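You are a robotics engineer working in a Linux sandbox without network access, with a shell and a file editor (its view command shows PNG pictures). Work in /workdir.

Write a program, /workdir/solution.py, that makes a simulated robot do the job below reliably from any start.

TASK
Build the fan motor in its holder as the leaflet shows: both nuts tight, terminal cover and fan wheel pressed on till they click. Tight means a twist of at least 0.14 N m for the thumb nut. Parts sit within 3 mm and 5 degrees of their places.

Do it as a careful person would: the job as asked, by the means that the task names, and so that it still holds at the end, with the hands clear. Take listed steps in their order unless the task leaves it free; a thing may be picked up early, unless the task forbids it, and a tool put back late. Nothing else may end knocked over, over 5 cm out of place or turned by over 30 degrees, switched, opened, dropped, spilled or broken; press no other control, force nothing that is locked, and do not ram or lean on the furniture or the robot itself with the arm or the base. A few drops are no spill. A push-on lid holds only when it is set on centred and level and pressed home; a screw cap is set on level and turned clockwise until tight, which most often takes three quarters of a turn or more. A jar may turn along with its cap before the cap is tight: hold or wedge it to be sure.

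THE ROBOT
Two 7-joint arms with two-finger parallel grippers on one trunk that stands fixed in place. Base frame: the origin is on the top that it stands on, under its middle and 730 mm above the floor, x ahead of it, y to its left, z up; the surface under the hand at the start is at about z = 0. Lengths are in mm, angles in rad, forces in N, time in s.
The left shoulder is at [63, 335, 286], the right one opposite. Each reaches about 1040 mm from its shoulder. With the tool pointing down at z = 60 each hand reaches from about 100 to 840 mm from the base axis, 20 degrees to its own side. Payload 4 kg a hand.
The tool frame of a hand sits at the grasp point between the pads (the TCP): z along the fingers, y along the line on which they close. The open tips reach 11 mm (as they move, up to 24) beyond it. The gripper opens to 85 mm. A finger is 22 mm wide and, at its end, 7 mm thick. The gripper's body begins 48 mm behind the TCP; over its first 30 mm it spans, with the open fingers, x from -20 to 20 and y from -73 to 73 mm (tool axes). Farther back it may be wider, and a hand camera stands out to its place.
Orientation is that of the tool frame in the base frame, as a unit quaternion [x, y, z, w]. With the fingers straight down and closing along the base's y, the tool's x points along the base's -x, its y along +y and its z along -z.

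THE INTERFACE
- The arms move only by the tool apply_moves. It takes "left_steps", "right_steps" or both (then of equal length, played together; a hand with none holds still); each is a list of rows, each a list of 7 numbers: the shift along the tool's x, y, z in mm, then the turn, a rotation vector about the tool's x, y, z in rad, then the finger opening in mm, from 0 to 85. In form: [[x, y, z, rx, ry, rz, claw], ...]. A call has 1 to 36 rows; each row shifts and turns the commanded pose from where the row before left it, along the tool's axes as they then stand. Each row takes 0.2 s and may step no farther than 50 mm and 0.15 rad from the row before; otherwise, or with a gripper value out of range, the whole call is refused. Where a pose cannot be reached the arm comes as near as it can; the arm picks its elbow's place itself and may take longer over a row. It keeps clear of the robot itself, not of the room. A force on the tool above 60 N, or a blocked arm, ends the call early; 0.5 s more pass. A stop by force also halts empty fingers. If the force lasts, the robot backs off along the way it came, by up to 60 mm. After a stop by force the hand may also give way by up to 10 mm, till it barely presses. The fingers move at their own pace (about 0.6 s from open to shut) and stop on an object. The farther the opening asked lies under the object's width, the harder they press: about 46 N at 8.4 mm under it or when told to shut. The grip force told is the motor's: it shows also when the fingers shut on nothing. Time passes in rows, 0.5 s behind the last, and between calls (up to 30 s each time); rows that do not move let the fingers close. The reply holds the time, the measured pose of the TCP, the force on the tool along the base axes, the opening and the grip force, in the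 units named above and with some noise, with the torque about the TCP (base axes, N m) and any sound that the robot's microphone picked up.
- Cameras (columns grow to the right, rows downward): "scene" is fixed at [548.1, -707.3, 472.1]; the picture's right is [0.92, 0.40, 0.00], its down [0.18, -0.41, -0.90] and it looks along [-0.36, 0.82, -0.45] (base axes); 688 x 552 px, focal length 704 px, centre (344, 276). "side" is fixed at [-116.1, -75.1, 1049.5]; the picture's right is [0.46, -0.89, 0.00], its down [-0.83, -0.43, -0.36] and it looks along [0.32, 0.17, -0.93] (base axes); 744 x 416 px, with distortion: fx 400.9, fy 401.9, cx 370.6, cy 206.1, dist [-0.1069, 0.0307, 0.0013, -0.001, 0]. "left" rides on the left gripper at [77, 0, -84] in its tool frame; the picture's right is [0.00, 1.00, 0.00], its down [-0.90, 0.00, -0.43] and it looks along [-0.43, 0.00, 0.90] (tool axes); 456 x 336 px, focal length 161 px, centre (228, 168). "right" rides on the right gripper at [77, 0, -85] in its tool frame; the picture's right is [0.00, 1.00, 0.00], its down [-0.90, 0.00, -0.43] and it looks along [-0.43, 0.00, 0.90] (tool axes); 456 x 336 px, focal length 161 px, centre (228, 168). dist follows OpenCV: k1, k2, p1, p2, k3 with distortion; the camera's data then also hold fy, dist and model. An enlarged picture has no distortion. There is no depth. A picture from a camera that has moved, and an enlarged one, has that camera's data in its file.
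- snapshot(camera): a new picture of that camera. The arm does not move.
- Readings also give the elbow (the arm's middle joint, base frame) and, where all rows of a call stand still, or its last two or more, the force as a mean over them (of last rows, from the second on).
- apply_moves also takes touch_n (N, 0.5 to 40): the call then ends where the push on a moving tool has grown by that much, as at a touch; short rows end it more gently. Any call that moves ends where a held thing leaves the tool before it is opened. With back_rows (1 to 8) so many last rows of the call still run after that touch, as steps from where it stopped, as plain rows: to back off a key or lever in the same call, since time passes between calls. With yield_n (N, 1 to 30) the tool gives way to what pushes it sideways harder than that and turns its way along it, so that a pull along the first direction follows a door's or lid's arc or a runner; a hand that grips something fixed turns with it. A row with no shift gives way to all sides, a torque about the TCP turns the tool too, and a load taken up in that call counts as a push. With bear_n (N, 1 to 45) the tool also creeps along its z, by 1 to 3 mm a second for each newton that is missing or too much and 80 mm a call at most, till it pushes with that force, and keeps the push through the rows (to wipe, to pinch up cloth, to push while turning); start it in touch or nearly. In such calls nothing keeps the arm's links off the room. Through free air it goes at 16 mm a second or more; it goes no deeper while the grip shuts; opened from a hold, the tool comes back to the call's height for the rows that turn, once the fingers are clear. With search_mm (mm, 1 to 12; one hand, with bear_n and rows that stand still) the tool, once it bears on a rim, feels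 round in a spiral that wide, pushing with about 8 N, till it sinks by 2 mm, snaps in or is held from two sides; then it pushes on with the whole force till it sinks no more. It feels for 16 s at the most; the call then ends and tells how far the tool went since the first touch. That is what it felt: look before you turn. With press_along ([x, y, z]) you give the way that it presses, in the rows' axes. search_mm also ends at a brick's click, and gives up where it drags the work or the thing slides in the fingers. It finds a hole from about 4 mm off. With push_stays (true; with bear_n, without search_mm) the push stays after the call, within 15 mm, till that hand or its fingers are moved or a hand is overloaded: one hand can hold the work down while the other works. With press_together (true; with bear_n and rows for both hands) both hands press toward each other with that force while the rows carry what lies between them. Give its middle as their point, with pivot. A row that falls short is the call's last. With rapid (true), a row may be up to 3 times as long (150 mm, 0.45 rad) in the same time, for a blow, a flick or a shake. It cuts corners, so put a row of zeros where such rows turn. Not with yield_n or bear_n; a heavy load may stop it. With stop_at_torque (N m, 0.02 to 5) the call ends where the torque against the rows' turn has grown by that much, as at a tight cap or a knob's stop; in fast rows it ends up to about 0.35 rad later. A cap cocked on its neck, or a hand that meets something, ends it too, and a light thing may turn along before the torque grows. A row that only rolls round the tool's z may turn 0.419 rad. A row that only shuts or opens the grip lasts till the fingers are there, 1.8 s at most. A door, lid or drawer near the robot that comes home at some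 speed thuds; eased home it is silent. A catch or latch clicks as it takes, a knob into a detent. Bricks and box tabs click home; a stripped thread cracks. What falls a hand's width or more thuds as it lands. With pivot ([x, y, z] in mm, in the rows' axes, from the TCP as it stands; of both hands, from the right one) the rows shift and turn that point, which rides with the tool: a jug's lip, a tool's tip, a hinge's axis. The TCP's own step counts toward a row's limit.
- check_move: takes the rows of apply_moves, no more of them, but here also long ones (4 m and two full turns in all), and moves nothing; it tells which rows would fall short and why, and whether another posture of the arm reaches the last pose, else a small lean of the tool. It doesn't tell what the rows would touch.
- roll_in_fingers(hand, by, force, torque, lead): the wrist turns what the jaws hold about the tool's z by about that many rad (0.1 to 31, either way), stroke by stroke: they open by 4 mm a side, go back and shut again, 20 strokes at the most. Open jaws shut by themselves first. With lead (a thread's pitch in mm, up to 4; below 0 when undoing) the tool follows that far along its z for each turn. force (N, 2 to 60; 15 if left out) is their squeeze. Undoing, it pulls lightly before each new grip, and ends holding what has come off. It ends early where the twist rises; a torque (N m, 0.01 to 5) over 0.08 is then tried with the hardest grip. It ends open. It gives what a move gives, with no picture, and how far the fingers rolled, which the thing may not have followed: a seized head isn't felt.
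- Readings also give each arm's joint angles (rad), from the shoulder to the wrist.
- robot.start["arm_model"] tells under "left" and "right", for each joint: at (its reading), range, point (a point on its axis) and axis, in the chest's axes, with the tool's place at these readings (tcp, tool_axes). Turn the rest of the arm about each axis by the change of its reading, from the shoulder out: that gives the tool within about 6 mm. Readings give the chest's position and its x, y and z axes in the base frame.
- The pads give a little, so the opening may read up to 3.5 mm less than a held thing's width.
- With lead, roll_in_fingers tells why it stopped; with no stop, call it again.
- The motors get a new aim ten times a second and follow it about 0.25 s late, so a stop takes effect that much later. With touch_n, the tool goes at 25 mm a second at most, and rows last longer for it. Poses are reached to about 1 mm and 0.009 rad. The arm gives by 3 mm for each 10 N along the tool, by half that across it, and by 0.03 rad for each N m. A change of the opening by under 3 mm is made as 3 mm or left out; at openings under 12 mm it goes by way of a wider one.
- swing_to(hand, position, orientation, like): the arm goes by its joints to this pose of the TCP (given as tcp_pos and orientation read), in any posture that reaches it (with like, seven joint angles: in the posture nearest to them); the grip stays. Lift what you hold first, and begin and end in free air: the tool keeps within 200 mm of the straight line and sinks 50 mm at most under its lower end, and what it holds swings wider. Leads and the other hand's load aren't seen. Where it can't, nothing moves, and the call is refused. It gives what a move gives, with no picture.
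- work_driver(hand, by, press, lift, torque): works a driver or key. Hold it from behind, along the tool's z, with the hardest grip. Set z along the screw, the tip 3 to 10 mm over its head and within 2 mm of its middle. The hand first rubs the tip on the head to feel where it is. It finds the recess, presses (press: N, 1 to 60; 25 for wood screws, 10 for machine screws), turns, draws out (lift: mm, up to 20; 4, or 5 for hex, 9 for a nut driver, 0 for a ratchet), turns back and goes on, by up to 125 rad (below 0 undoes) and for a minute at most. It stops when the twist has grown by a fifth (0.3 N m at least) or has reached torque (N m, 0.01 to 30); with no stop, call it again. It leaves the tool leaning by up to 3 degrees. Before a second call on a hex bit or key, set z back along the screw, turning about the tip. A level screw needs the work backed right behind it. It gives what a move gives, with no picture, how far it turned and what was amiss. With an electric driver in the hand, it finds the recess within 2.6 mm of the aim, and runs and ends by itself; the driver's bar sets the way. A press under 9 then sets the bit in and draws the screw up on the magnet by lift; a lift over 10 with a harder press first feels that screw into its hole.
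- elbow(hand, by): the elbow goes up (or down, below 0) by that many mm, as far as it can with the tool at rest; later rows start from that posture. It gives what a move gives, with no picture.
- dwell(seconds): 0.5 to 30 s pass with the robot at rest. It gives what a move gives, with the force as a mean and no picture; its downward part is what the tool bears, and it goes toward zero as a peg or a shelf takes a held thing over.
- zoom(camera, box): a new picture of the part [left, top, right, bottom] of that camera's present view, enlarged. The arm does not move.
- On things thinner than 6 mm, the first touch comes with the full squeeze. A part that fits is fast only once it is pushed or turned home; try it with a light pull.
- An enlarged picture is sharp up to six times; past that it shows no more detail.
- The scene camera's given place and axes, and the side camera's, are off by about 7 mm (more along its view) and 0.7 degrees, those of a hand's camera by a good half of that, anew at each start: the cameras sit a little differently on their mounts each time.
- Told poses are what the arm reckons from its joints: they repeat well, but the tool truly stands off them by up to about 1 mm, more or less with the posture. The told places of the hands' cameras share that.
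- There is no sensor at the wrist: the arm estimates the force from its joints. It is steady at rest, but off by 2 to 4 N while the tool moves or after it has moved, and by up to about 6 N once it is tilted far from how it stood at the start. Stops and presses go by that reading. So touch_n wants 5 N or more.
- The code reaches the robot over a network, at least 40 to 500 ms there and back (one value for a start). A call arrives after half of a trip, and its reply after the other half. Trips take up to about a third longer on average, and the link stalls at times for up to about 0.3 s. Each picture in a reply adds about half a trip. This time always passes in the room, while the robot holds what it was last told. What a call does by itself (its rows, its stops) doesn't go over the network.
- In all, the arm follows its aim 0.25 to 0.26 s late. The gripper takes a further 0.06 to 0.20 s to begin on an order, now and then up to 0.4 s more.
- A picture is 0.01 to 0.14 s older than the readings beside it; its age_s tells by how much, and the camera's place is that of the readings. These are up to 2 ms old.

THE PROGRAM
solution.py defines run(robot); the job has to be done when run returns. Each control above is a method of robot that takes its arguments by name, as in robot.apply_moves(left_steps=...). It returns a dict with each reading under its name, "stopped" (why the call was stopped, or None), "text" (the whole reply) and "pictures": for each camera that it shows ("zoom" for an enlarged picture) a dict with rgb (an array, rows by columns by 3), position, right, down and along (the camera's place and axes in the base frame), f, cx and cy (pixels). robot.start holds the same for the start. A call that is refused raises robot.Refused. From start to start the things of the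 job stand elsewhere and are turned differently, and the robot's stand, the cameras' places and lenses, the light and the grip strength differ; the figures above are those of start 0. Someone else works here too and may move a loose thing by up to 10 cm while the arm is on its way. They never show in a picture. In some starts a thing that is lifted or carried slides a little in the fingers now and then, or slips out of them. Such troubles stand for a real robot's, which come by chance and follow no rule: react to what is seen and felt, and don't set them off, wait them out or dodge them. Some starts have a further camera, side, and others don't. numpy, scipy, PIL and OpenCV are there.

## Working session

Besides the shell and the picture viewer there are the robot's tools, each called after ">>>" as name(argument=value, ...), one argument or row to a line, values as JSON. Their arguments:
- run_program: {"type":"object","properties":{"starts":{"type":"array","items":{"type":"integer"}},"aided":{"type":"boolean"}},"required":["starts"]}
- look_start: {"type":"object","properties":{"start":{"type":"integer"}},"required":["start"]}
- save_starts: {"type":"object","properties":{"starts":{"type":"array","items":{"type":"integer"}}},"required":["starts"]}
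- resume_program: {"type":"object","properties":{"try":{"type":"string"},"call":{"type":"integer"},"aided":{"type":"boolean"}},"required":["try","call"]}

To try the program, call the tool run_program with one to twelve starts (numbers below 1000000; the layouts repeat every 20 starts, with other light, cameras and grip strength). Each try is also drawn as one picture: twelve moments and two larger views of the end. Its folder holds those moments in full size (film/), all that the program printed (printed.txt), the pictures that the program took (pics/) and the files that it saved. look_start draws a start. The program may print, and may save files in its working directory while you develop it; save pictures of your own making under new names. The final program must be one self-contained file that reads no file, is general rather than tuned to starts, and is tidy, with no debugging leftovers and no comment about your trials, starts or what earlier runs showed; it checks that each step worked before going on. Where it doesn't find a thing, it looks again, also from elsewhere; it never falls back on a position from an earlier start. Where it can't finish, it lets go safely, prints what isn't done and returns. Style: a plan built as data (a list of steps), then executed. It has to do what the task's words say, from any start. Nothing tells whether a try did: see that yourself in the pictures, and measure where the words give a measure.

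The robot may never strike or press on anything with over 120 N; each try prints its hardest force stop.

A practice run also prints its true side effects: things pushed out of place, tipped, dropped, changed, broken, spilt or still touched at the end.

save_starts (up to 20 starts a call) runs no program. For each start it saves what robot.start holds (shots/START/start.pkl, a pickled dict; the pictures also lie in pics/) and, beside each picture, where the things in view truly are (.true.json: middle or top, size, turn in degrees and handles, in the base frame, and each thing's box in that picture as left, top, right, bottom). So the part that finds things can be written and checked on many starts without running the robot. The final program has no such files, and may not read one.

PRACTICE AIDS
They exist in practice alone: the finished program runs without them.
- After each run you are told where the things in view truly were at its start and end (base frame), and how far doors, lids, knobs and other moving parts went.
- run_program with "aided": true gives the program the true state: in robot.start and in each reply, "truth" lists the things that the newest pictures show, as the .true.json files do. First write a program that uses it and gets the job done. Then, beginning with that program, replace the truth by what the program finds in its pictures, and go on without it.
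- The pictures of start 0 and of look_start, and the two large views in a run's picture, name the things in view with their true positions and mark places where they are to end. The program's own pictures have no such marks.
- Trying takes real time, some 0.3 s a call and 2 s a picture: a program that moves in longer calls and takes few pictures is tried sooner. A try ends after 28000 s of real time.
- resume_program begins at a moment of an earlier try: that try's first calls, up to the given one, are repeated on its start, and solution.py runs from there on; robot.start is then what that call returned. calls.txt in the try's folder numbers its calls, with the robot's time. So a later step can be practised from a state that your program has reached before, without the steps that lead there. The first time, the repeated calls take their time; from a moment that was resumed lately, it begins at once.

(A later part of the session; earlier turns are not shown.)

>>> run_program(
  starts=[21,23,24,36,22,38,39,40,26,29,43,44],
  aided=true,
)

```text
start 21: the program ran to its end; ended at 1526 s after 556 calls; force stops 0; side effects: fan rotor is still touched; picture: runs/026_start21/film.png
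truly, at the start (base frame, mm): rubber bush middle [287.0, 262.0, 6.0], turned 75.0 degrees; blue spacer middle [283.0, -208.0, 10.0], turned -159.0 degrees; rubber bush middle [396.0, 481.0, 6.0], turned 52.0 degrees; blue spacer middle [93.0, 153.0, 10.0], turned -50.0 degrees; grey bearing bridge middle [457.0, 422.0, 7.0], turned -78.0 degrees; stator middle [154.0, 471.0, 15.0], turned 147.0 degrees; rotor middle [153.0, 337.0, 38.0], turned -134.0 degrees; orange thrust collar middle [324.0, 17.0, 4.0], turned -46.0 degrees; gold bearing strap middle [270.0, 309.0, 6.0], turned -179.0 degrees; thumb nut middle [239.0, 24.0, 10.0], turned 77.0 degrees; thumb nut middle [64.0, 61.0, 10.0], turned -22.0 degrees; terminal cover middle [148.0, 269.0, 7.0], turned -14.0 degrees; fan wheel middle [85.0, -179.0, 24.0], turned 129.0 degrees; fan bracket middle [304.0, 160.0, 49.0], turned -90.0 degrees; door hook carton middle [589.0, 660.0, 35.0], turned -78.0 degrees; roller carton middle [589.0, 510.0, 28.0], turned -97.0 degrees
truly, at the end (base frame, mm): rubber bush middle [289.0, 132.0, 20.0], turned 64.0 degrees; blue spacer middle [283.0, -208.0, 10.0], turned -159.0 degrees; rubber bush middle [289.0, 189.0, 20.0], turned 67.0 degrees; blue spacer middle [93.0, 153.0, 10.0], turned -50.0 degrees; grey bearing bridge middle [289.0, 160.0, 33.0], turned 90.0 degrees; stator middle [309.0, 161.0, 55.0], turned -90.0 degrees; rotor middle [153.0, 336.0, 123.0], turned -134.0 degrees; orange thrust collar middle [324.0, 17.0, 4.0], turned -46.0 degrees; gold bearing strap middle [270.0, 309.0, 6.0], turned -179.0 degrees; thumb nut middle [239.0, 24.0, 10.0], turned 77.0 degrees; thumb nut middle [64.0, 61.0, 10.0], turned -22.0 degrees; terminal cover middle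 [148.0, 269.0, 7.0], turned -14.0 degrees; fan wheel middle [85.0, -179.0, 24.0], turned 129.0 degrees; fan bracket middle [304.0, 160.0, 49.0], turned -90.0 degrees; leaflet middle [600.0, 232.0, 133.0], turned -90.0 degrees
[127] slide on bridge: INJECTED drop at 12 mm
[205] slide on bridge: the bridge is not where it was seen
[467] slide on stator: INJECTED drop at 13 mm

start 23: the program ran to its end; ended at 986 s after 437 calls; force stops 0; side effects: fan spacer1 is still touched; picture: runs/026_start23/film.png
truly, at the start (base frame, mm): rubber bush middle [388.0, 167.0, 6.0], turned 176.0 degrees; blue spacer middle [206.0, -308.0, 10.0], turned 133.0 degrees; rubber bush middle [314.0, 197.0, 6.0], turned 117.0 degrees; blue spacer middle [213.0, 30.0, 10.0], turned -80.0 degrees; grey bearing bridge middle [163.0, 36.0, 7.0], turned -75.0 degrees; stator middle [191.0, 369.0, 15.0], turned 61.0 degrees; rotor middle [230.0, 184.0, 38.0], turned -152.0 degrees; orange thrust collar middle [468.0, -179.0, 4.0], turned -93.0 degrees; gold bearing strap middle [197.0, -205.0, 6.0], turned 166.0 degrees; thumb nut middle [108.0, -206.0, 10.0], turned 49.0 degrees; thumb nut middle [358.0, -343.0, 10.0], turned -27.0 degrees; terminal cover middle [278.0, -103.0, 7.0], turned -157.0 degrees; fan wheel middle [373.0, -191.0, 24.0], turned -175.0 degrees; leaflet middle [613.0, 57.0, 133.0], turned -90.0 degrees; fuse carton middle [639.0, -310.0, 18.0], turned -84.0 degrees; blue microswitch middle [418.0, -425.0, 6.0], turned -82.0 degrees
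truly, at the end (base frame, mm): rubber bush middle [339.0, 38.0, 20.0], turned 86.0 degrees; blue spacer middle [339.0, 38.0, 63.0], turned 163.0 degrees; rubber bush middle [339.0, -18.0, 20.0], turned 86.0 degrees; blue spacer middle [279.0, -160.0, 95.0], turned 113.0 degrees; grey bearing bridge middle [339.0, 10.0, 33.0], turned -90.0 degrees; stator middle [357.0, 10.0, 55.0], turned -90.0 degrees; rotor middle [339.0, 11.0, 62.0], turned 106.0 degrees; orange thrust collar middle [468.0, -179.0, 4.0], turned -93.0 degrees; gold bearing strap middle [197.0, -205.0, 6.0], turned 166.0 degrees; thumb nut middle [108.0, -206.0, 10.0], turned 49.0 degrees; thumb nut middle [358.0, -343.0, 10.0], turned -27.0 degrees; terminal cover middle [278.0, -103.0, 7.0], turned -157.0 degrees; fan wheel middle [373.0, -191.0, 24.0], turned -175.0 degrees; fan bracket middle [354.0, 10.0, 49.0], turned -90.0 degrees; grey microswitch middle [278.0, -425.0, 6.0], turned -82.0 degrees; yellow latch lever middle [355.0, -428.0, 7.0], turned -96.0 degrees
[170] slide on rotor: INJECTED drop at 15 mm
[281] slide on rotor: the rotor does not show at its seat
[299] slide on spacer: INJECTED drop at 44 mm

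start 24: the program ran to its end; ended at 1256 s after 505 calls; force stops 0; side effects: fan spacer0 is still touched; picture: runs/026_start24/film.png
truly, at the start (base frame, mm): rubber bush middle [320.0, -17.0, 6.0], turned -149.0 degrees; blue spacer middle [249.0, 325.0, 10.0], turned -165.0 degrees; rubber bush middle [285.0, 303.0, 6.0], turned -173.0 degrees; blue spacer middle [179.0, -182.0, 10.0], turned -147.0 degrees; grey bearing bridge middle [172.0, 302.0, 7.0], turned -81.0 degrees; stator middle [445.0, 264.0, 15.0], turned -158.0 degrees; rotor middle [402.0, 446.0, 38.0], turned -132.0 degrees; orange thrust collar middle [269.0, -22.0, 4.0], turned 48.0 degrees; gold bearing strap middle [203.0, 121.0, 6.0], turned -20.0 degrees; thumb nut middle [234.0, 176.0, 10.0], turned 8.0 degrees; thumb nut middle [147.0, -67.0, 10.0], turned -154.0 degrees; terminal cover middle [206.0, -84.0, 7.0], turned -98.0 degrees; fan wheel middle [396.0, -197.0, 24.0], turned -76.0 degrees; fan bracket middle [354.0, 110.0, 49.0], turned -90.0 degrees; leaflet middle [640.0, 63.0, 133.0], turned -90.0 degrees; blue microswitch middle [418.0, -325.0, 6.0], turned -82.0 degrees
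truly, at the end (base frame, mm): rubber bush middle [340.0, 139.0, 20.0], turned -106.0 degrees; blue spacer middle [249.0, 325.0, 95.0], turned 166.0 degrees; rubber bush middle [340.0, 83.0, 20.0], turned 100.0 degrees; blue spacer middle [339.0, 139.0, 63.0], turned -116.0 degrees; grey bearing bridge middle [339.0, 110.0, 33.0], turned -90.0 degrees; stator middle [358.0, 110.0, 55.0], turned -89.0 degrees; rotor middle [339.0, 110.0, 62.0], turned -20.0 degrees; orange thrust collar middle [269.0, -22.0, 4.0], turned 48.0 degrees; gold bearing strap middle [203.0, 121.0, 6.0], turned -20.0 degrees; thumb nut middle [234.0, 176.0, 10.0], turned 8.0 degrees; thumb nut middle [147.0, -67.0, 10.0], turned -154.0 degrees; terminal cover middle [206.0, -84.0, 7.0], turned -98.0 degrees; fan wheel middle [396.0, -197.0, 24.0], turned -76.0 degrees; fan bracket middle [354.0, 111.0, 49.0], turned -90.0 degrees; roller carton middle [639.0, 460.0, 28.0], turned -97.0 degrees
[171] slide on rotor: INJECTED drop at 24 mm
[367] slide on spacer: INJECTED drop at 10 mm

start 36: the program ran to its end; ended at 1745 s after 651 calls; force stops 0; side effects: none; picture: runs/026_start36/film.png
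truly, at the start (base frame, mm): rubber bush middle [232.0, -110.0, 6.0], turned -85.0 degrees; blue spacer middle [196.0, -301.0, 10.0], turned -87.0 degrees; rubber bush middle [170.0, -87.0, 6.0], turned -149.0 degrees; blue spacer middle [85.0, -44.0, 10.0], turned -81.0 degrees; grey bearing bridge middle [188.0, 29.0, 7.0], turned -97.0 degrees; stator middle [397.0, 220.0, 15.0], turned 32.0 degrees; rotor middle [215.0, 319.0, 38.0], turned -15.0 degrees; orange thrust collar middle [143.0, -136.0, 4.0], turned 43.0 degrees; gold bearing strap middle [409.0, -113.0, 6.0], turned 120.0 degrees; thumb nut middle [397.0, 106.0, 10.0], turned -61.0 degrees; thumb nut middle [276.0, -179.0, 10.0], turned -116.0 degrees; terminal cover middle [150.0, -357.0, 7.0], turned -76.0 degrees; fan wheel middle [322.0, -299.0, 24.0], turned 158.0 degrees; leaflet middle [622.0, 62.0, 133.0], turned -92.0 degrees; roller carton middle [589.0, 360.0, 28.0], turned -97.0 degrees; fan bracket middle [304.0, 10.0, 49.0], turned -90.0 degrees
truly, at the end (base frame, mm): rubber bush middle [289.0, -18.0, 20.0], turned -69.0 degrees; blue spacer middle [289.0, 38.0, 63.0], turned -131.0 degrees; rubber bush middle [289.0, 38.0, 20.0], turned -134.0 degrees; blue spacer middle [289.0, -18.0, 63.0], turned 9.0 degrees; grey bearing bridge middle [289.0, 10.0, 33.0], turned -90.0 degrees; stator middle [307.0, 10.0, 55.0], turned -90.0 degrees; rotor middle [288.0, 10.0, 62.0], turned 121.0 degrees; orange thrust collar middle [289.0, 10.0, 68.0], turned 72.0 degrees; gold bearing strap middle [288.0, 10.0, 78.0], turned -90.0 degrees; thumb nut middle [289.0, 38.0, 91.0], turned 117.0 degrees; thumb nut middle [289.0, -18.0, 91.0], turned -74.0 degrees; terminal cover middle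 [334.0, 10.0, 70.0], turned 91.0 degrees; fan wheel middle [287.0, 14.0, 111.0], turned 110.0 degrees
[509] slide on fan: INJECTED drop at 24 mm
[583]   REFUSED swing_to it found no way there; nothing moved
[584]   REFUSED swing_to it found no way there; nothing moved

start 22: the program ran to its end; ended at 1217 s after 591 calls; force stops 0; side effects: none; picture: runs/026_start22/film.png
truly, at the start (base frame, mm): rubber bush middle [191.0, 164.0, 6.0], turned 39.0 degrees; blue spacer middle [277.0, -99.0, 10.0], turned -140.0 degrees; rubber bush middle [298.0, 255.0, 6.0], turned 124.0 degrees; blue spacer middle [318.0, -57.0, 10.0], turned 156.0 degrees; grey bearing bridge middle [311.0, 374.0, 7.0], turned 146.0 degrees; stator middle [434.0, 245.0, 15.0], turned -127.0 degrees; rotor middle [297.0, 211.0, 38.0], turned -168.0 degrees; orange thrust collar middle [208.0, -166.0, 4.0], turned 25.0 degrees; gold bearing strap middle [188.0, -285.0, 6.0], turned -34.0 degrees; thumb nut middle [259.0, 105.0, 10.0], turned -149.0 degrees; thumb nut middle [187.0, -33.0, 10.0], turned 25.0 degrees; terminal cover middle [504.0, -51.0, 7.0], turned -146.0 degrees; fan wheel middle [449.0, -232.0, 24.0], turned 57.0 degrees; fan bracket middle [354.0, 60.0, 49.0], turned -90.0 degrees; leaflet middle [654.0, 131.0, 133.0], turned -87.0 degrees; fuse carton middle [639.0, -260.0, 18.0], turned -84.0 degrees
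truly, at the end (base frame, mm): rubber bush middle [338.0, 88.0, 20.0], turned 173.0 degrees; blue spacer middle [339.0, 33.0, 63.0], turned -125.0 degrees; rubber bush middle [339.0, 32.0, 20.0], turned 113.0 degrees; blue spacer middle [338.0, 88.0, 63.0], turned 169.0 degrees; grey bearing bridge middle [339.0, 61.0, 33.0], turned 90.0 degrees; stator middle [357.0, 61.0, 55.0], turned -90.0 degrees; rotor middle [339.0, 61.0, 62.0], turned 163.0 degrees; orange thrust collar middle [339.0, 61.0, 68.0], turned 56.0 degrees; gold bearing strap middle [339.0, 61.0, 78.0], turned -90.0 degrees; thumb nut middle [339.0, 32.0, 91.0], turned -112.0 degrees; thumb nut middle [338.0, 88.0, 91.0], turned 3.0 degrees; terminal cover middle [384.0, 61.0, 70.0], turned -89.0 degrees; fan wheel middle [341.0, 64.0, 111.0], turned 46.0 degrees
[120] slide on bridge: the fingers missed the bridge
[371] screw tight nut: the nut is not tight yet
[497] slide on fan: stopped in row 3 (right hand): the held thing left the tool; the commanded pose is now the measured one

start 38: the program ran to its end; ended at 1727 s after 783 calls; force stops 0; side effects: fan collar is still touched; picture: runs/026_start38/film.png
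truly, at the start (base frame, mm): rubber bush middle [385.0, 368.0, 6.0], turned 119.0 degrees; blue spacer middle [364.0, 14.0, 10.0], turned 117.0 degrees; rubber bush middle [450.0, 121.0, 6.0], turned -179.0 degrees; blue spacer middle [412.0, -112.0, 10.0], turned 150.0 degrees; grey bearing bridge middle [318.0, 323.0, 7.0], turned 23.0 degrees; stator middle [72.0, 123.0, 15.0], turned -131.0 degrees; rotor middle [172.0, 106.0, 38.0], turned 23.0 degrees; orange thrust collar middle [145.0, 242.0, 4.0], turned 164.0 degrees; gold bearing strap middle [424.0, 307.0, 6.0], turned 37.0 degrees; thumb nut middle [172.0, -20.0, 10.0], turned 37.0 degrees; thumb nut middle [241.0, 289.0, 10.0], turned -63.0 degrees; terminal cover middle [400.0, 29.0, 7.0], turned -60.0 degrees; fan wheel middle [66.0, -147.0, 24.0], turned -152.0 degrees; leaflet middle [602.0, 160.0, 133.0], turned -93.0 degrees; fan bracket middle [304.0, 160.0, 49.0], turned -90.0 degrees; blue microswitch middle [368.0, -275.0, 6.0], turned -82.0 degrees
truly, at the end (base frame, mm): rubber bush middle [288.0, 133.0, 20.0], turned 68.0 degrees; blue spacer middle [288.0, 132.0, 63.0], turned -68.0 degrees; rubber bush middle [289.0, 188.0, 20.0], turned -166.0 degrees; blue spacer middle [288.0, 188.0, 63.0], turned -87.0 degrees; grey bearing bridge middle [288.0, 161.0, 33.0], turned -90.0 degrees; stator middle [307.0, 160.0, 55.0], turned -90.0 degrees; rotor middle [288.0, 161.0, 62.0], turned 95.0 degrees; orange thrust collar middle [145.0, 242.0, 89.0], turned 164.0 degrees; gold bearing strap middle [424.0, 307.0, 6.0], turned 37.0 degrees; thumb nut middle [172.0, -20.0, 10.0], turned 37.0 degrees; thumb nut middle [241.0, 289.0, 10.0], turned -63.0 degrees; terminal cover middle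 [400.0, 29.0, 7.0], turned -60.0 degrees; fan wheel middle [66.0, -147.0, 24.0], turned -152.0 degrees; fan bracket middle [303.0, 160.0, 49.0], turned -90.0 degrees
[193] slide on spacer: INJECTED drop at 22 mm
[270] slide on spacer: the fingers missed the spacer
[485] slide on spacer: INJECTED drop at 26 mm
[584] slide on spacer: the fingers do not get down beside the spacer
[670] slide on spacer: the spacer does not sit well in the fingers

start 39: the program ran to its end; ended at 949 s after 446 calls; force stops 0; side effects: fan strap is still touched; picture: runs/026_start39/film.png
truly, at the start (base frame, mm): rubber bush middle [178.0, -23.0, 6.0], turned -137.0 degrees; blue spacer middle [241.0, 169.0, 10.0], turned 61.0 degrees; rubber bush middle [230.0, 135.0, 6.0], turned 4.0 degrees; blue spacer middle [200.0, -73.0, 10.0], turned 7.0 degrees; grey bearing bridge middle [486.0, 388.0, 7.0], turned -7.0 degrees; stator middle [392.0, 210.0, 15.0], turned 53.0 degrees; rotor middle [496.0, 255.0, 38.0], turned -155.0 degrees; orange thrust collar middle [387.0, -72.0, 4.0], turned -103.0 degrees; gold bearing strap middle [375.0, -142.0, 6.0], turned 1.0 degrees; thumb nut middle [461.0, 68.0, 10.0], turned 70.0 degrees; thumb nut middle [130.0, -95.0, 10.0], turned 81.0 degrees; terminal cover middle [54.0, -110.0, 7.0], turned 122.0 degrees; fan wheel middle [337.0, -267.0, 24.0], turned -93.0 degrees; leaflet middle [657.0, 111.0, 133.0], turned -86.0 degrees; fan bracket middle [354.0, 60.0, 49.0], turned -90.0 degrees; fuse carton middle [639.0, -260.0, 18.0], turned -84.0 degrees
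truly, at the end (base frame, mm): rubber bush middle [340.0, 89.0, 20.0], turned -111.0 degrees; blue spacer middle [340.0, 33.0, 63.0], turned 103.0 degrees; rubber bush middle [340.0, 32.0, 20.0], turned 66.0 degrees; blue spacer middle [339.0, 89.0, 63.0], turned 20.0 degrees; grey bearing bridge middle [339.0, 61.0, 33.0], turned -90.0 degrees; stator middle [358.0, 61.0, 55.0], turned -90.0 degrees; rotor middle [340.0, 61.0, 62.0], turned -156.0 degrees; orange thrust collar middle [340.0, 61.0, 68.0], turned 18.0 degrees; gold bearing strap middle [375.0, -142.0, 90.0], turned 0.0 degrees; thumb nut middle [461.0, 68.0, 10.0], turned 70.0 degrees; thumb nut middle [130.0, -95.0, 10.0], turned 81.0 degrees; terminal cover middle [54.0, -110.0, 7.0], turned 122.0 degrees; fan wheel middle [337.0, -267.0, 24.0], turned -93.0 degrees; fan bracket middle [354.0, 61.0, 49.0], turned -90.0 degrees; blue microswitch middle [418.0, -375.0, 6.0], turned -82.0 degrees; yellow latch lever middle [355.0, -378.0, 7.0], turned -96.0 degrees
[215] slide on spacer: INJECTED drop at 38 mm
[339] slide on collar: INJECTED drop at 27 mm

start 40: the program ran to its end; ended at 2177 s after 856 calls; force stops 0; side effects: fan strap is still touched; picture: runs/026_start40/film.png
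truly, at the start (base frame, mm): rubber bush middle [235.0, 149.0, 6.0], turned 7.0 degrees; blue spacer middle [234.0, -96.0, 10.0], turned 74.0 degrees; rubber bush middle [235.0, 312.0, 6.0], turned 102.0 degrees; blue spacer middle [108.0, -1.0, 10.0], turned -92.0 degrees; grey bearing bridge middle [141.0, 420.0, 7.0], turned 37.0 degrees; stator middle [420.0, 255.0, 15.0], turned -15.0 degrees; rotor middle [404.0, 385.0, 38.0], turned -131.0 degrees; orange thrust collar middle [239.0, -195.0, 4.0], turned -152.0 degrees; gold bearing strap middle [107.0, -129.0, 6.0], turned 110.0 degrees; thumb nut middle [321.0, 276.0, 10.0], turned -123.0 degrees; thumb nut middle [425.0, -11.0, 10.0], turned 85.0 degrees; terminal cover middle [198.0, -199.0, 7.0], turned 158.0 degrees; fan wheel middle [458.0, -138.0, 24.0], turned 59.0 degrees; roller carton middle [639.0, 460.0, 28.0], turned -97.0 degrees; door hook carton middle [639.0, 610.0, 35.0], turned -78.0 degrees; fan bracket middle [354.0, 110.0, 49.0], turned -90.0 degrees
truly, at the end (base frame, mm): rubber bush middle [338.0, 138.0, 20.0], turned 34.0 degrees; blue spacer middle [338.0, 138.0, 63.0], turned 153.0 degrees; rubber bush middle [338.0, 82.0, 20.0], turned 86.0 degrees; blue spacer middle [338.0, 82.0, 63.0], turned 84.0 degrees; grey bearing bridge middle [338.0, 110.0, 33.0], turned 90.0 degrees; stator middle [357.0, 109.0, 55.0], turned -90.0 degrees; rotor middle [338.0, 109.0, 62.0], turned 143.0 degrees; orange thrust collar middle [338.0, 109.0, 68.0], turned -143.0 degrees; gold bearing strap middle [107.0, -130.0, 90.0], turned 110.0 degrees; thumb nut middle [321.0, 276.0, 10.0], turned -123.0 degrees; thumb nut middle [425.0, -11.0, 10.0], turned 85.0 degrees; terminal cover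 middle [198.0, -199.0, 7.0], turned 158.0 degrees; fan wheel middle [458.0, -138.0, 24.0], turned 59.0 degrees; grey microswitch middle [278.0, -325.0, 6.0], turned -82.0 degrees; yellow latch lever middle [354.0, -328.0, 7.0], turned -96.0 degrees; fan bracket middle [353.0, 110.0, 49.0], turned -90.0 degrees
[286] slide on spacer: INJECTED drop at 31 mm
[388] slide on spacer: the spacer does not sit well in the fingers
[501] slide on collar: INJECTED drop at 23 mm
[582] slide on collar: the fingers missed the collar
[661] slide on collar: the collar is out of reach
[746] slide on collar: the collar does not sit well in the fingers

start 26: the program ran to its end; ended at 1805 s after 777 calls; force stops 0; side effects: none; picture: runs/026_start26/film.png
truly, at the start (base frame, mm): rubber bush middle [263.0, -193.0, 6.0], turned 14.0 degrees; blue spacer middle [141.0, -223.0, 10.0], turned -28.0 degrees; rubber bush middle [201.0, -136.0, 6.0], turned -7.0 degrees; blue spacer middle [394.0, 119.0, 10.0], turned -179.0 degrees; grey bearing bridge middle [480.0, 266.0, 7.0], turned -19.0 degrees; stator middle [281.0, 339.0, 15.0], turned 63.0 degrees; rotor middle [115.0, 261.0, 38.0], turned 17.0 degrees; orange thrust collar middle [274.0, -94.0, 4.0], turned 155.0 degrees; gold bearing strap middle [160.0, 182.0, 6.0], turned -109.0 degrees; thumb nut middle [190.0, 28.0, 10.0], turned -176.0 degrees; thumb nut middle [197.0, -242.0, 10.0], turned -83.0 degrees; terminal cover middle [180.0, -61.0, 7.0], turned -97.0 degrees; fan wheel middle [441.0, -289.0, 24.0], turned -70.0 degrees; fuse carton middle [639.0, -310.0, 18.0], turned -84.0 degrees; leaflet middle [674.0, -22.0, 133.0], turned -93.0 degrees; fan bracket middle [354.0, 10.0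, 49.0], turned -90.0 degrees
truly, at the end (base frame, mm): rubber bush middle [339.0, -18.0, 20.0], turned 25.0 degrees; blue spacer middle [339.0, -18.0, 63.0], turned 9.0 degrees; rubber bush middle [339.0, 38.0, 20.0], turned 105.0 degrees; blue spacer middle [338.0, 38.0, 63.0], turned 159.0 degrees; grey bearing bridge middle [339.0, 10.0, 33.0], turned -90.0 degrees; stator middle [358.0, 10.0, 55.0], turned -89.0 degrees; rotor middle [339.0, 10.0, 62.0], turned -152.0 degrees; orange thrust collar middle [339.0, 10.0, 68.0], turned 168.0 degrees; gold bearing strap middle [339.0, 10.0, 78.0], turned -90.0 degrees; thumb nut middle [339.0, 38.0, 91.0], turned 126.0 degrees; thumb nut middle [339.0, -18.0, 91.0], turned -117.0 degrees; terminal cover middle [385.0, 11.0, 70.0], turned -90.0 degrees; fan wheel middle [335.0, 10.0, 111.0], turned -177.0 degrees
[72] slide on bush: the fingers missed the bush
[290] slide on spacer: stopped (left hand): the held thing left the tool; the commanded pose is now the measured one
[567] slide on fan: INJECTED drop at 32 mm
[633] slide on fan: stopped (right hand): the held thing left the tool; the commanded pose is now the measured one

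start 29: the program ran to its end; ended at 1213 s after 539 calls; force stops 0; side effects: none; picture: runs/026_start29/film.png
truly, at the start (base frame, mm): rubber bush middle [180.0, 133.0, 6.0], turned -149.0 degrees; blue spacer middle [435.0, 137.0, 10.0], turned -168.0 degrees; rubber bush middle [365.0, 309.0, 6.0], turned -11.0 degrees; blue spacer middle [428.0, 92.0, 10.0], turned 36.0 degrees; grey bearing bridge middle [170.0, 0.0, 7.0], turned 32.0 degrees; stator middle [385.0, 216.0, 15.0], turned 169.0 degrees; rotor middle [225.0, 311.0, 38.0], turned -50.0 degrees; orange thrust collar middle [257.0, 176.0, 4.0], turned -179.0 degrees; gold bearing strap middle [46.0, -241.0, 6.0], turned -162.0 degrees; thumb nut middle [301.0, 195.0, 10.0], turned -100.0 degrees; thumb nut middle [324.0, -64.0, 10.0], turned 162.0 degrees; terminal cover middle [382.0, -117.0, 7.0], turned 103.0 degrees; fan wheel middle [325.0, -230.0, 24.0], turned 41.0 degrees; leaflet middle [582.0, 37.0, 133.0], turned -85.0 degrees; fan bracket middle [304.0, 60.0, 49.0], turned -90.0 degrees; roller carton middle [589.0, 410.0, 28.0], turned -97.0 degrees
truly, at the end (base frame, mm): rubber bush middle [289.0, 32.0, 20.0], turned -18.0 degrees; blue spacer middle [289.0, 32.0, 63.0], turned 58.0 degrees; rubber bush middle [289.0, 88.0, 20.0], turned -85.0 degrees; blue spacer middle [289.0, 88.0, 63.0], turned 23.0 degrees; grey bearing bridge middle [289.0, 59.0, 33.0], turned 90.0 degrees; stator middle [308.0, 60.0, 55.0], turned -89.0 degrees; rotor middle [289.0, 60.0, 62.0], turned 56.0 degrees; orange thrust collar middle [289.0, 59.0, 68.0], turned -25.0 degrees; gold bearing strap middle [289.0, 60.0, 78.0], turned -90.0 degrees; thumb nut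 middle [289.0, 32.0, 91.0], turned -167.0 degrees; thumb nut middle [289.0, 88.0, 91.0], turned -125.0 degrees; terminal cover middle [335.0, 60.0, 70.0], turned -90.0 degrees; fan wheel middle [290.0, 63.0, 111.0], turned 76.0 degrees
[250] slide on strap: there is no free way for the left hand

start 43: the program ran to its end; ended at 1836 s after 771 calls; force stops 0; side effects: none; picture: runs/026_start43/film.png
truly, at the start (base frame, mm): rubber bush middle [388.0, 166.0, 6.0], turned 176.0 degrees; blue spacer middle [206.0, -308.0, 10.0], turned 133.0 degrees; rubber bush middle [314.0, 196.0, 6.0], turned 117.0 degrees; blue spacer middle [213.0, 30.0, 10.0], turned -80.0 degrees; grey bearing bridge middle [163.0, 36.0, 7.0], turned -75.0 degrees; stator middle [191.0, 369.0, 15.0], turned 61.0 degrees; rotor middle [230.0, 184.0, 38.0], turned -152.0 degrees; orange thrust collar middle [468.0, -179.0, 4.0], turned -93.0 degrees; gold bearing strap middle [197.0, -205.0, 6.0], turned 166.0 degrees; thumb nut middle [108.0, -206.0, 10.0], turned 49.0 degrees; thumb nut middle [358.0, -343.0, 10.0], turned -27.0 degrees; terminal cover middle [278.0, -103.0, 7.0], turned -157.0 degrees; fan wheel middle [373.0, -191.0, 24.0], turned -175.0 degrees; fan bracket middle [354.0, 10.0, 49.0], turned -90.0 degrees; leaflet middle [613.0, 57.0, 133.0], turned -91.0 degrees; fuse carton middle [639.0, -310.0, 18.0], turned -84.0 degrees
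truly, at the end (base frame, mm): rubber bush middle [339.0, 38.0, 20.0], turned 103.0 degrees; blue spacer middle [339.0, -17.0, 63.0], turned 108.0 degrees; rubber bush middle [338.0, -17.0, 20.0], turned 104.0 degrees; blue spacer middle [339.0, 39.0, 63.0], turned -95.0 degrees; grey bearing bridge middle [339.0, 11.0, 33.0], turned -91.0 degrees; stator middle [357.0, 11.0, 55.0], turned -90.0 degrees; rotor middle [339.0, 11.0, 62.0], turned 119.0 degrees; orange thrust collar middle [339.0, 10.0, 68.0], turned -3.0 degrees; gold bearing strap middle [339.0, 11.0, 78.0], turned 89.0 degrees; thumb nut middle [338.0, -18.0, 91.0], turned -44.0 degrees; thumb nut middle [339.0, 38.0, 91.0], turned 156.0 degrees; terminal cover middle [361.0, 11.0, 61.0], turned -96.0 degrees; fan wheel middle [373.0, -191.0, 24.0], turned -175.0 degrees
[143] slide on stator: stopped in row 3 (right hand): the held thing left the tool; the commanded pose is now the measured one
[466] slide on cover: INJECTED drop at 26 mm
[539] slide on cover: the cover is out of reach
[616] slide on cover: the cover is out of reach
[693] slide on cover: the cover is out of reach
[770] slide on cover: the cover is out of reach
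[770] slide on cover failed 5 times. Not done: slide on cover, press home cover, slide on fan, press home fan, check motor

start 44: the program ran to its end; ended at 1513 s after 595 calls; force stops 0; side effects: none; picture: runs/026_start44/film.png
truly, at the start (base frame, mm): rubber bush middle [320.0, -17.0, 6.0], turned -149.0 degrees; blue spacer middle [249.0, 325.0, 10.0], turned -165.0 degrees; rubber bush middle [284.0, 303.0, 6.0], turned -173.0 degrees; blue spacer middle [179.0, -182.0, 10.0], turned -147.0 degrees; grey bearing bridge middle [172.0, 302.0, 7.0], turned -81.0 degrees; stator middle [445.0, 264.0, 15.0], turned -158.0 degrees; rotor middle [402.0, 446.0, 38.0], turned -132.0 degrees; orange thrust collar middle [269.0, -22.0, 4.0], turned 48.0 degrees; gold bearing strap middle [203.0, 121.0, 6.0], turned -20.0 degrees; thumb nut middle [234.0, 176.0, 10.0], turned 8.0 degrees; thumb nut middle [147.0, -67.0, 10.0], turned -154.0 degrees; terminal cover middle [206.0, -84.0, 7.0], turned -98.0 degrees; fan wheel middle [396.0, -197.0, 24.0], turned -76.0 degrees; roller carton middle [639.0, 460.0, 28.0], turned -97.0 degrees; leaflet middle [640.0, 63.0, 133.0], turned -90.0 degrees; fan bracket middle [354.0, 110.0, 49.0], turned -90.0 degrees
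truly, at the end (base frame, mm): rubber bush middle [339.0, 139.0, 20.0], turned -114.0 degrees; blue spacer middle [339.0, 83.0, 63.0], turned -29.0 degrees; rubber bush middle [339.0, 83.0, 20.0], turned 97.0 degrees; blue spacer middle [339.0, 138.0, 63.0], turned -103.0 degrees; grey bearing bridge middle [339.0, 111.0, 33.0], turned -90.0 degrees; stator middle [358.0, 110.0, 55.0], turned -90.0 degrees; rotor middle [339.0, 111.0, 62.0], turned 167.0 degrees; orange thrust collar middle [339.0, 110.0, 68.0], turned 48.0 degrees; gold bearing strap middle [339.0, 111.0, 78.0], turned -90.0 degrees; thumb nut middle [339.0, 82.0, 91.0], turned 122.0 degrees; thumb nut middle [339.0, 138.0, 91.0], turned -159.0 degrees; terminal cover middle [385.0, 110.0, 70.0], turned -90.0 degrees; fan wheel middle [342.0, 108.0, 111.0], turned -42.0 degrees
[437] slide on fan: INJECTED drop at 10 mm
```

```bash
cd /workdir && for s in 36 44 38 40; do echo "=== $s"; awk '/INJECTED/{f=1} f' runs/026_start$s/trace.txt | grep -v "fit watch_motor\|likeness\|fit height\|^  stock\|watch_held" | cut -c1-170 | head -44; done
```

```text
=== 36
!! 509 slide on fan: INJECTED drop at 24 mm
  inspect fan calls 543 563 [147.  -8.  23.] -> [140.8 -16.   25.1] tilt 180  rest 0.79
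  pick fan left [144. -15.  49.] lean 0 0 w 22 (0.0, 0.0) cost 0.13 call 563 staging
   fit pick fan pic 567 [-0.32  0.23  0.  ] [ 0.   0.  -0.1] sup 0.93 376
   fit pick fan pic 571 [0.08 0.31 0.  ] [0.  0.  0.2] sup 0.77 295
    holds 21.7 35.9
!! 583   REFUSED swing_to it found no way there; nothing moved
!! 584   REFUSED swing_to it found no way there; nothing moved
   > 589 set_down {'touch_n': 7} at [209.4   8.5  -0.3] F [ 0.9 -1.   0.6] w 21.7  the force on the tool changed by as much as was asked; the   
  inspect fan calls 592 612 [ 300. -200.   24.] -> [ 297.9 -197.3   23.5] tilt 0  rest 0.90
  pick fan right [ 297. -201.    0.] lean 0 0 w 22 (0.0, 0.0) cost 0.4 call 612 
   fit pick fan pic 617 [-0.34  0.08  0.  ] [ 0.  0. -0.] sup 0.85 312
   fit pick fan pic 621 [ 0.1  -1.15  0.  ] [0.  0.  0.4] sup 0.77 213
    holds 22.0 35.5
     height -1.24
STEP 18 press home fan call 635 t 1709.3
   > 642 press_home {'touch_n': 8} at [ -0.1   0.9 160.4] F [ 0.5 -0.7  1. ] w 0.0  the force on the tool changed by as much as was asked; the   
   > 643 press_home {'bear_n': 22} at [ -0.9   1.2 160.3] F [-2.  -4.  20.8] w 0.0   
   > 644 press_home {'bear_n': 30} at [ -1.1   1.2 159.4] F [-3.4 -6.7 31.1] w 0.0  snap 
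STEP 19 check motor call 646 t 1730.0
END t 1744.6 cpu 66.01 MB 243
=== 44
!! 437 slide on fan: INJECTED drop at 10 mm
  hunt fan call 471 []
  hunted [(array([258.,  94.,  25.]), 179)]  tumb 0.58
  inspect fan calls 491 510 [258.  94.  25.] -> [257.   94.3  25.7] tilt 179  rest 0.53 tumb 0.65
  pick fan right [253.  94.  49.] lean 1 1 w 22 (0.0, 0.0) cost 0.19 call 510 staging
   fit pick fan pic 515 [-0.31 -0.11  0.  ] [0.  0.  0.2] sup 0.93 362
   fit pick fan pic 519 [0.16 0.21 0.  ] [0. 0. 0.] sup 0.78 289
    holds 21.5 42.3
   > 532 set_down {'touch_n': 7} at [210.4 -41.5   0.5] F [ 0.7 -0.1  1.2] w 21.2  the force on the tool changed by as much as was asked; the   
  inspect fan calls 535 554 [ 300. -100.   24.] -> [300.4 -99.3  23.5] tilt 0  rest 0.77
  pick fan right [297. -99.   0.] lean 0 0 w 22 (0.0, 0.0) cost 0.22 call 554 
   fit pick fan pic 559 [-0.09 -0.39  0.  ] [0.  0.  0.1] sup 0.96 307
   fit pick fan pic 563 [0.39 0.21 0.  ] [ 0.   0.  -0.2] sup 0.93 213
    holds 22.0 33.3
     height -0.22
STEP 18 press home fan call 577 t 1476.0
   > 584 press_home {'touch_n': 8} at [ -0.6   0.3 160.9] F [ 0.7 -0.5  0.1] w 0.0  the force on the tool changed by as much as was asked; the   
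   > 585 press_home {'bear_n': 22} at [ -1.2   1.1 160.7] F [-0.9 -4.4 21.1] w 0.0   
   > 586 press_home {'bear_n': 30} at [ -1.3   1.3 160.5] F [-2.4 -6.7 29.4] w 0.0   
   > 587 press_home {'bear_n': 38} at [ -1.2   1.4 159.4] F [-4.5 -8.9 38.5] w 0.0  snap 
STEP 19 check motor call 590 t 1498.7
END t 1512.7 cpu 81.28 MB 343
=== 38
!! 193 slide on spacer: INJECTED drop at 22 mm
  inspect spacer calls 227 247 [ 412. -111.   10.] -> [ 410.5 -111.1    9.5] tilt 0  rest 0.86
  inspect spacer calls 247 262 [281. 321.  10.] -> [285.7 321.4   4.8] tilt 90  rest 0.84
  pick spacer right [ 410. -111.    0.] lean 0 0 w 12.3 (0.0, 0.0) cost 0.07 call 262 
   fit pick spacer pic 267 [-0.33  0.46  0.  ] [0. 0. 0.] sup 0.93 165
!! 270 slide on spacer: the fingers missed the spacer
     height None
  inspect spacer calls 310 330 [ 379. -150.   10.] -> [ 378.2 -150.1    9.5] tilt 0  rest 0.80
  inspect spacer calls 330 345 [282. 324.  10.] -> [285.9 321.3   5. ] tilt 90  rest 0.83
  pick spacer right [ 378. -150.    0.] lean 0 0 w 12.3 (0.0, 0.0) cost 0.13 call 345 
   fit pick spacer pic 350 [0.31 0.41 0.  ] [0. 0. 0.] sup 0.92 164
   fit pick spacer pic 354 [ 0.43 -0.48  0.  ] [0. 0. 0.] sup 0.81 142
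    holds 12.5 32.6
   > 362 lower {'touch_n': 12} at [-28.4   0.3  55.2] F [2.3 0.9 1.7] w 12.5  the force on the tool changed by as much as was asked; the   
     height -0.06
STEP 8 slide on spacer call 367 t 776.7
  pick spacer right [289. 330.   5.] lean 0 0 w 12.3 (0.0, 0.0) cost 1.28 call 367 staging
   fit pick spacer pic 371 [-0.18  0.16  0.  ] [0.  0.  0.1] sup 0.94 104
   fit pick spacer pic 375 [0.09 0.11 0.  ] [ 0.   0.  -0.6] sup 0.88 60
    holds 11.8 21.1
   > 380 set_down {'touch_n': 7} at [233.6  20.2   6.4] F [ 1.8 -0.5 -0.1] w 11.8  the force on the tool changed by as much as was asked; the   
  inspect spacer calls 382 402 [300. -80.   6.] -> [299.2 -78.9   5. ] tilt 91  rest 0.88
  pick spacer right [306. -72.   5.] lean 1 0 w 12.3 (0.0, 0.0) cost 0.19 call 402 staging
   fit pick spacer pic 407 [0.05 0.15 0.  ] [0.  0.  0.1] sup 0.96 104
   fit pick spacer pic 411 [-0.21 -0.2   0.  ] [0.  0.  0.3] sup 0.87 62
    holds 11.8 25.6
   > 416 set_down {'touch_n': 7} at [154.   19.5   6.1] F [2.6 0.8 1.5] w 11.8  the force on the tool changed by as much as was asked; the   
  inspect spacer calls 418 438 [300.  -0.   6.] -> [299.    1.    5.3] tilt 90  rest 0.78
  pick spacer left [306.   8.   5.] lean 40 50 w 12.3 (0.0, 0.0) cost 2.73 call 438 staging
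   fit pick spacer pic 442 [0.09 0.07 0.  ] [0. 0. 0.] sup 0.9 165
   fit pick spacer pic 446 [0.18 0.35 0.  ] [0. 0. 0.] sup 0.87 130
    holds 11.8 24.6
   > 451 set_down {'touch_n': 7} at [281.6 -26.    2.5] F [3.6 1.9 4.6] w 11.8  the force on the tool changed by as much as was asked; the   
  inspect spacer calls 453 472 [ 260. -120.   10.] -> [ 260.8 -120.4    9.5] tilt 0  rest 0.78
  pick spacer left [ 261. -120.    0.] lean 0 0 w 12.3 (0.0, 0.0) cost 0.3 call 472 
   fit pick spacer pic 476 [0.2 0.4 0. ] [0. 0. 0.] sup 0.9 164
   fit pick spacer pic 480 [0.04 0.02 0.  ] [0. 0. 0.] sup 0.83 143
    holds 12.5 33.7
!! 485 slide on spacer: INJECTED drop at 26 mm
  inspect spacer calls 519 540 [ 367. -261.    6.] -> [ 366.5 -261.1    6.2] tilt 90  rest 0.00 tumb 0.00
  hunt spacer call 540 []
  hunted [(array([303., 154.,  63.]), 1)]  tumb 0.79
  inspect spacer calls 559 578 [303. 154.  63.] -> [302.3 153.9  62.9] tilt 1  rest 0.00 tumb 0.63
  pick spacer left [302. 154.  53.] lean 1 0 w 12.3 (0.0, 0.0) cost 1.26 call 578 
=== 40
!! 286 slide on spacer: INJECTED drop at 31 mm
  inspect spacer calls 321 341 [ 418. -312.    6.] -> [ 418.1 -312.3    6.2] tilt 90  rest 0.00 tumb 0.00
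  hunt spacer call 341 []
  hunted [(array([322., 108.,  63.]), 0)]  tumb 0.83
  inspect spacer calls 361 380 [322. 108.  63.] -> [321.7 108.2  62.5] tilt 0  rest 0.00 tumb 0.83
  pick spacer left [322. 108.  53.] lean 0 0 w 12.3 (0.0, 0.0) cost 0.9 call 380 
   fit pick spacer pic 384 [-0.06 -0.02  0.  ] [0. 0. 0.] sup 0.8 117
   fit pick spacer pic 388 [-0.19 -0.06  0.  ] [0. 0. 0.] sup 0.22 57
!! 388 slide on spacer: the spacer does not sit well in the fingers
     height None
  hunt spacer call 428 []
  hunted [(array([322., 109.,  63.]), 0)]  tumb 0.83
  inspect spacer calls 448 467 [322. 109.  63.] -> [321.8 109.2  62.5] tilt 0  rest 0.00 tumb 0.86
  pick spacer left [322. 109.  53.] lean 0 0 w 12.3 (0.0, 0.0) cost 1.03 call 467 
   fit pick spacer pic 471 [0.02 0.07 0.  ] [0. 0. 0.] sup 0.92 165
   fit pick spacer pic 475 [-0.27 -0.12  0.  ] [0. 0. 0.] sup 0.67 139
    holds 12.3 33.4
   > 483 lower {'touch_n': 12} at [27.6  0.  54.8] F [-1.5  1.  -1.3] w 12.3  the force on the tool changed by as much as was asked; the   
     height 1.28
STEP 9 slide on collar call 488 t 1206.1
  pick collar left [ 239. -196.    0.] lean 0 0 w 15 (0.0, 0.0) cost 0.54 call 488 
   fit pick collar pic 492 [0.33 0.15 0.  ] [0. 0. 0.] sup 0.95 152
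   fit pick collar pic 496 [0.01 0.1  0.  ] [0. 0. 0.] sup 0.74 132
    holds 14.4 33.2
!! 501 slide on collar: INJECTED drop at 23 mm
  hunt collar call 535 []
  hunted [(array([324., 128.,  57.]), 2)]  tumb 0.91
  inspect collar calls 555 574 [324. 128.  57.] -> [323.9 127.8  57. ] tilt 0  rest 0.00 tumb 0.85
  pick collar right [324. 128.  53.] lean 49 49 w 15 (0.0, 0.0) cost 3.99 call 574 staging
   fit pick collar pic 579 [-0.46  0.42  0.  ] [0. 0. 0.] sup 0.99 145
!! 582 slide on collar: the fingers missed the collar
     height None
  hunt collar call 622 []
  hunted [(array([328., 126.,  57.]), 1)]  tumb 0.85
  inspect collar calls 642 661 [328. 126.  57.] -> [328.3 126.1  57.2] tilt 1  rest 0.00 tumb 0.83
!! 661 slide on collar: the collar is out of reach
     height None
  hunt collar call 699 []
  hunted [(array([328., 126.,  57.]), 2)]  tumb 0.86
  inspect collar calls 719 738 [328. 126.  57.] -> [328.2 126.2  57.2] tilt 0  rest 0.00 tumb 0.87
  pick collar left [328. 126.  53.] lean 40 40 w 15 (0.0, 0.0) cost 3.5 call 738 staging
   fit pick collar pic 742 [-0.44  0.3   0.  ] [0. 0. 0.] sup 0.99 145
   fit pick collar pic 746 [0.33 0.47 0.  ] [0. 0. 0.] sup 0.29 100
!! 746 slide on collar: the collar does not sit well in the fingers
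```

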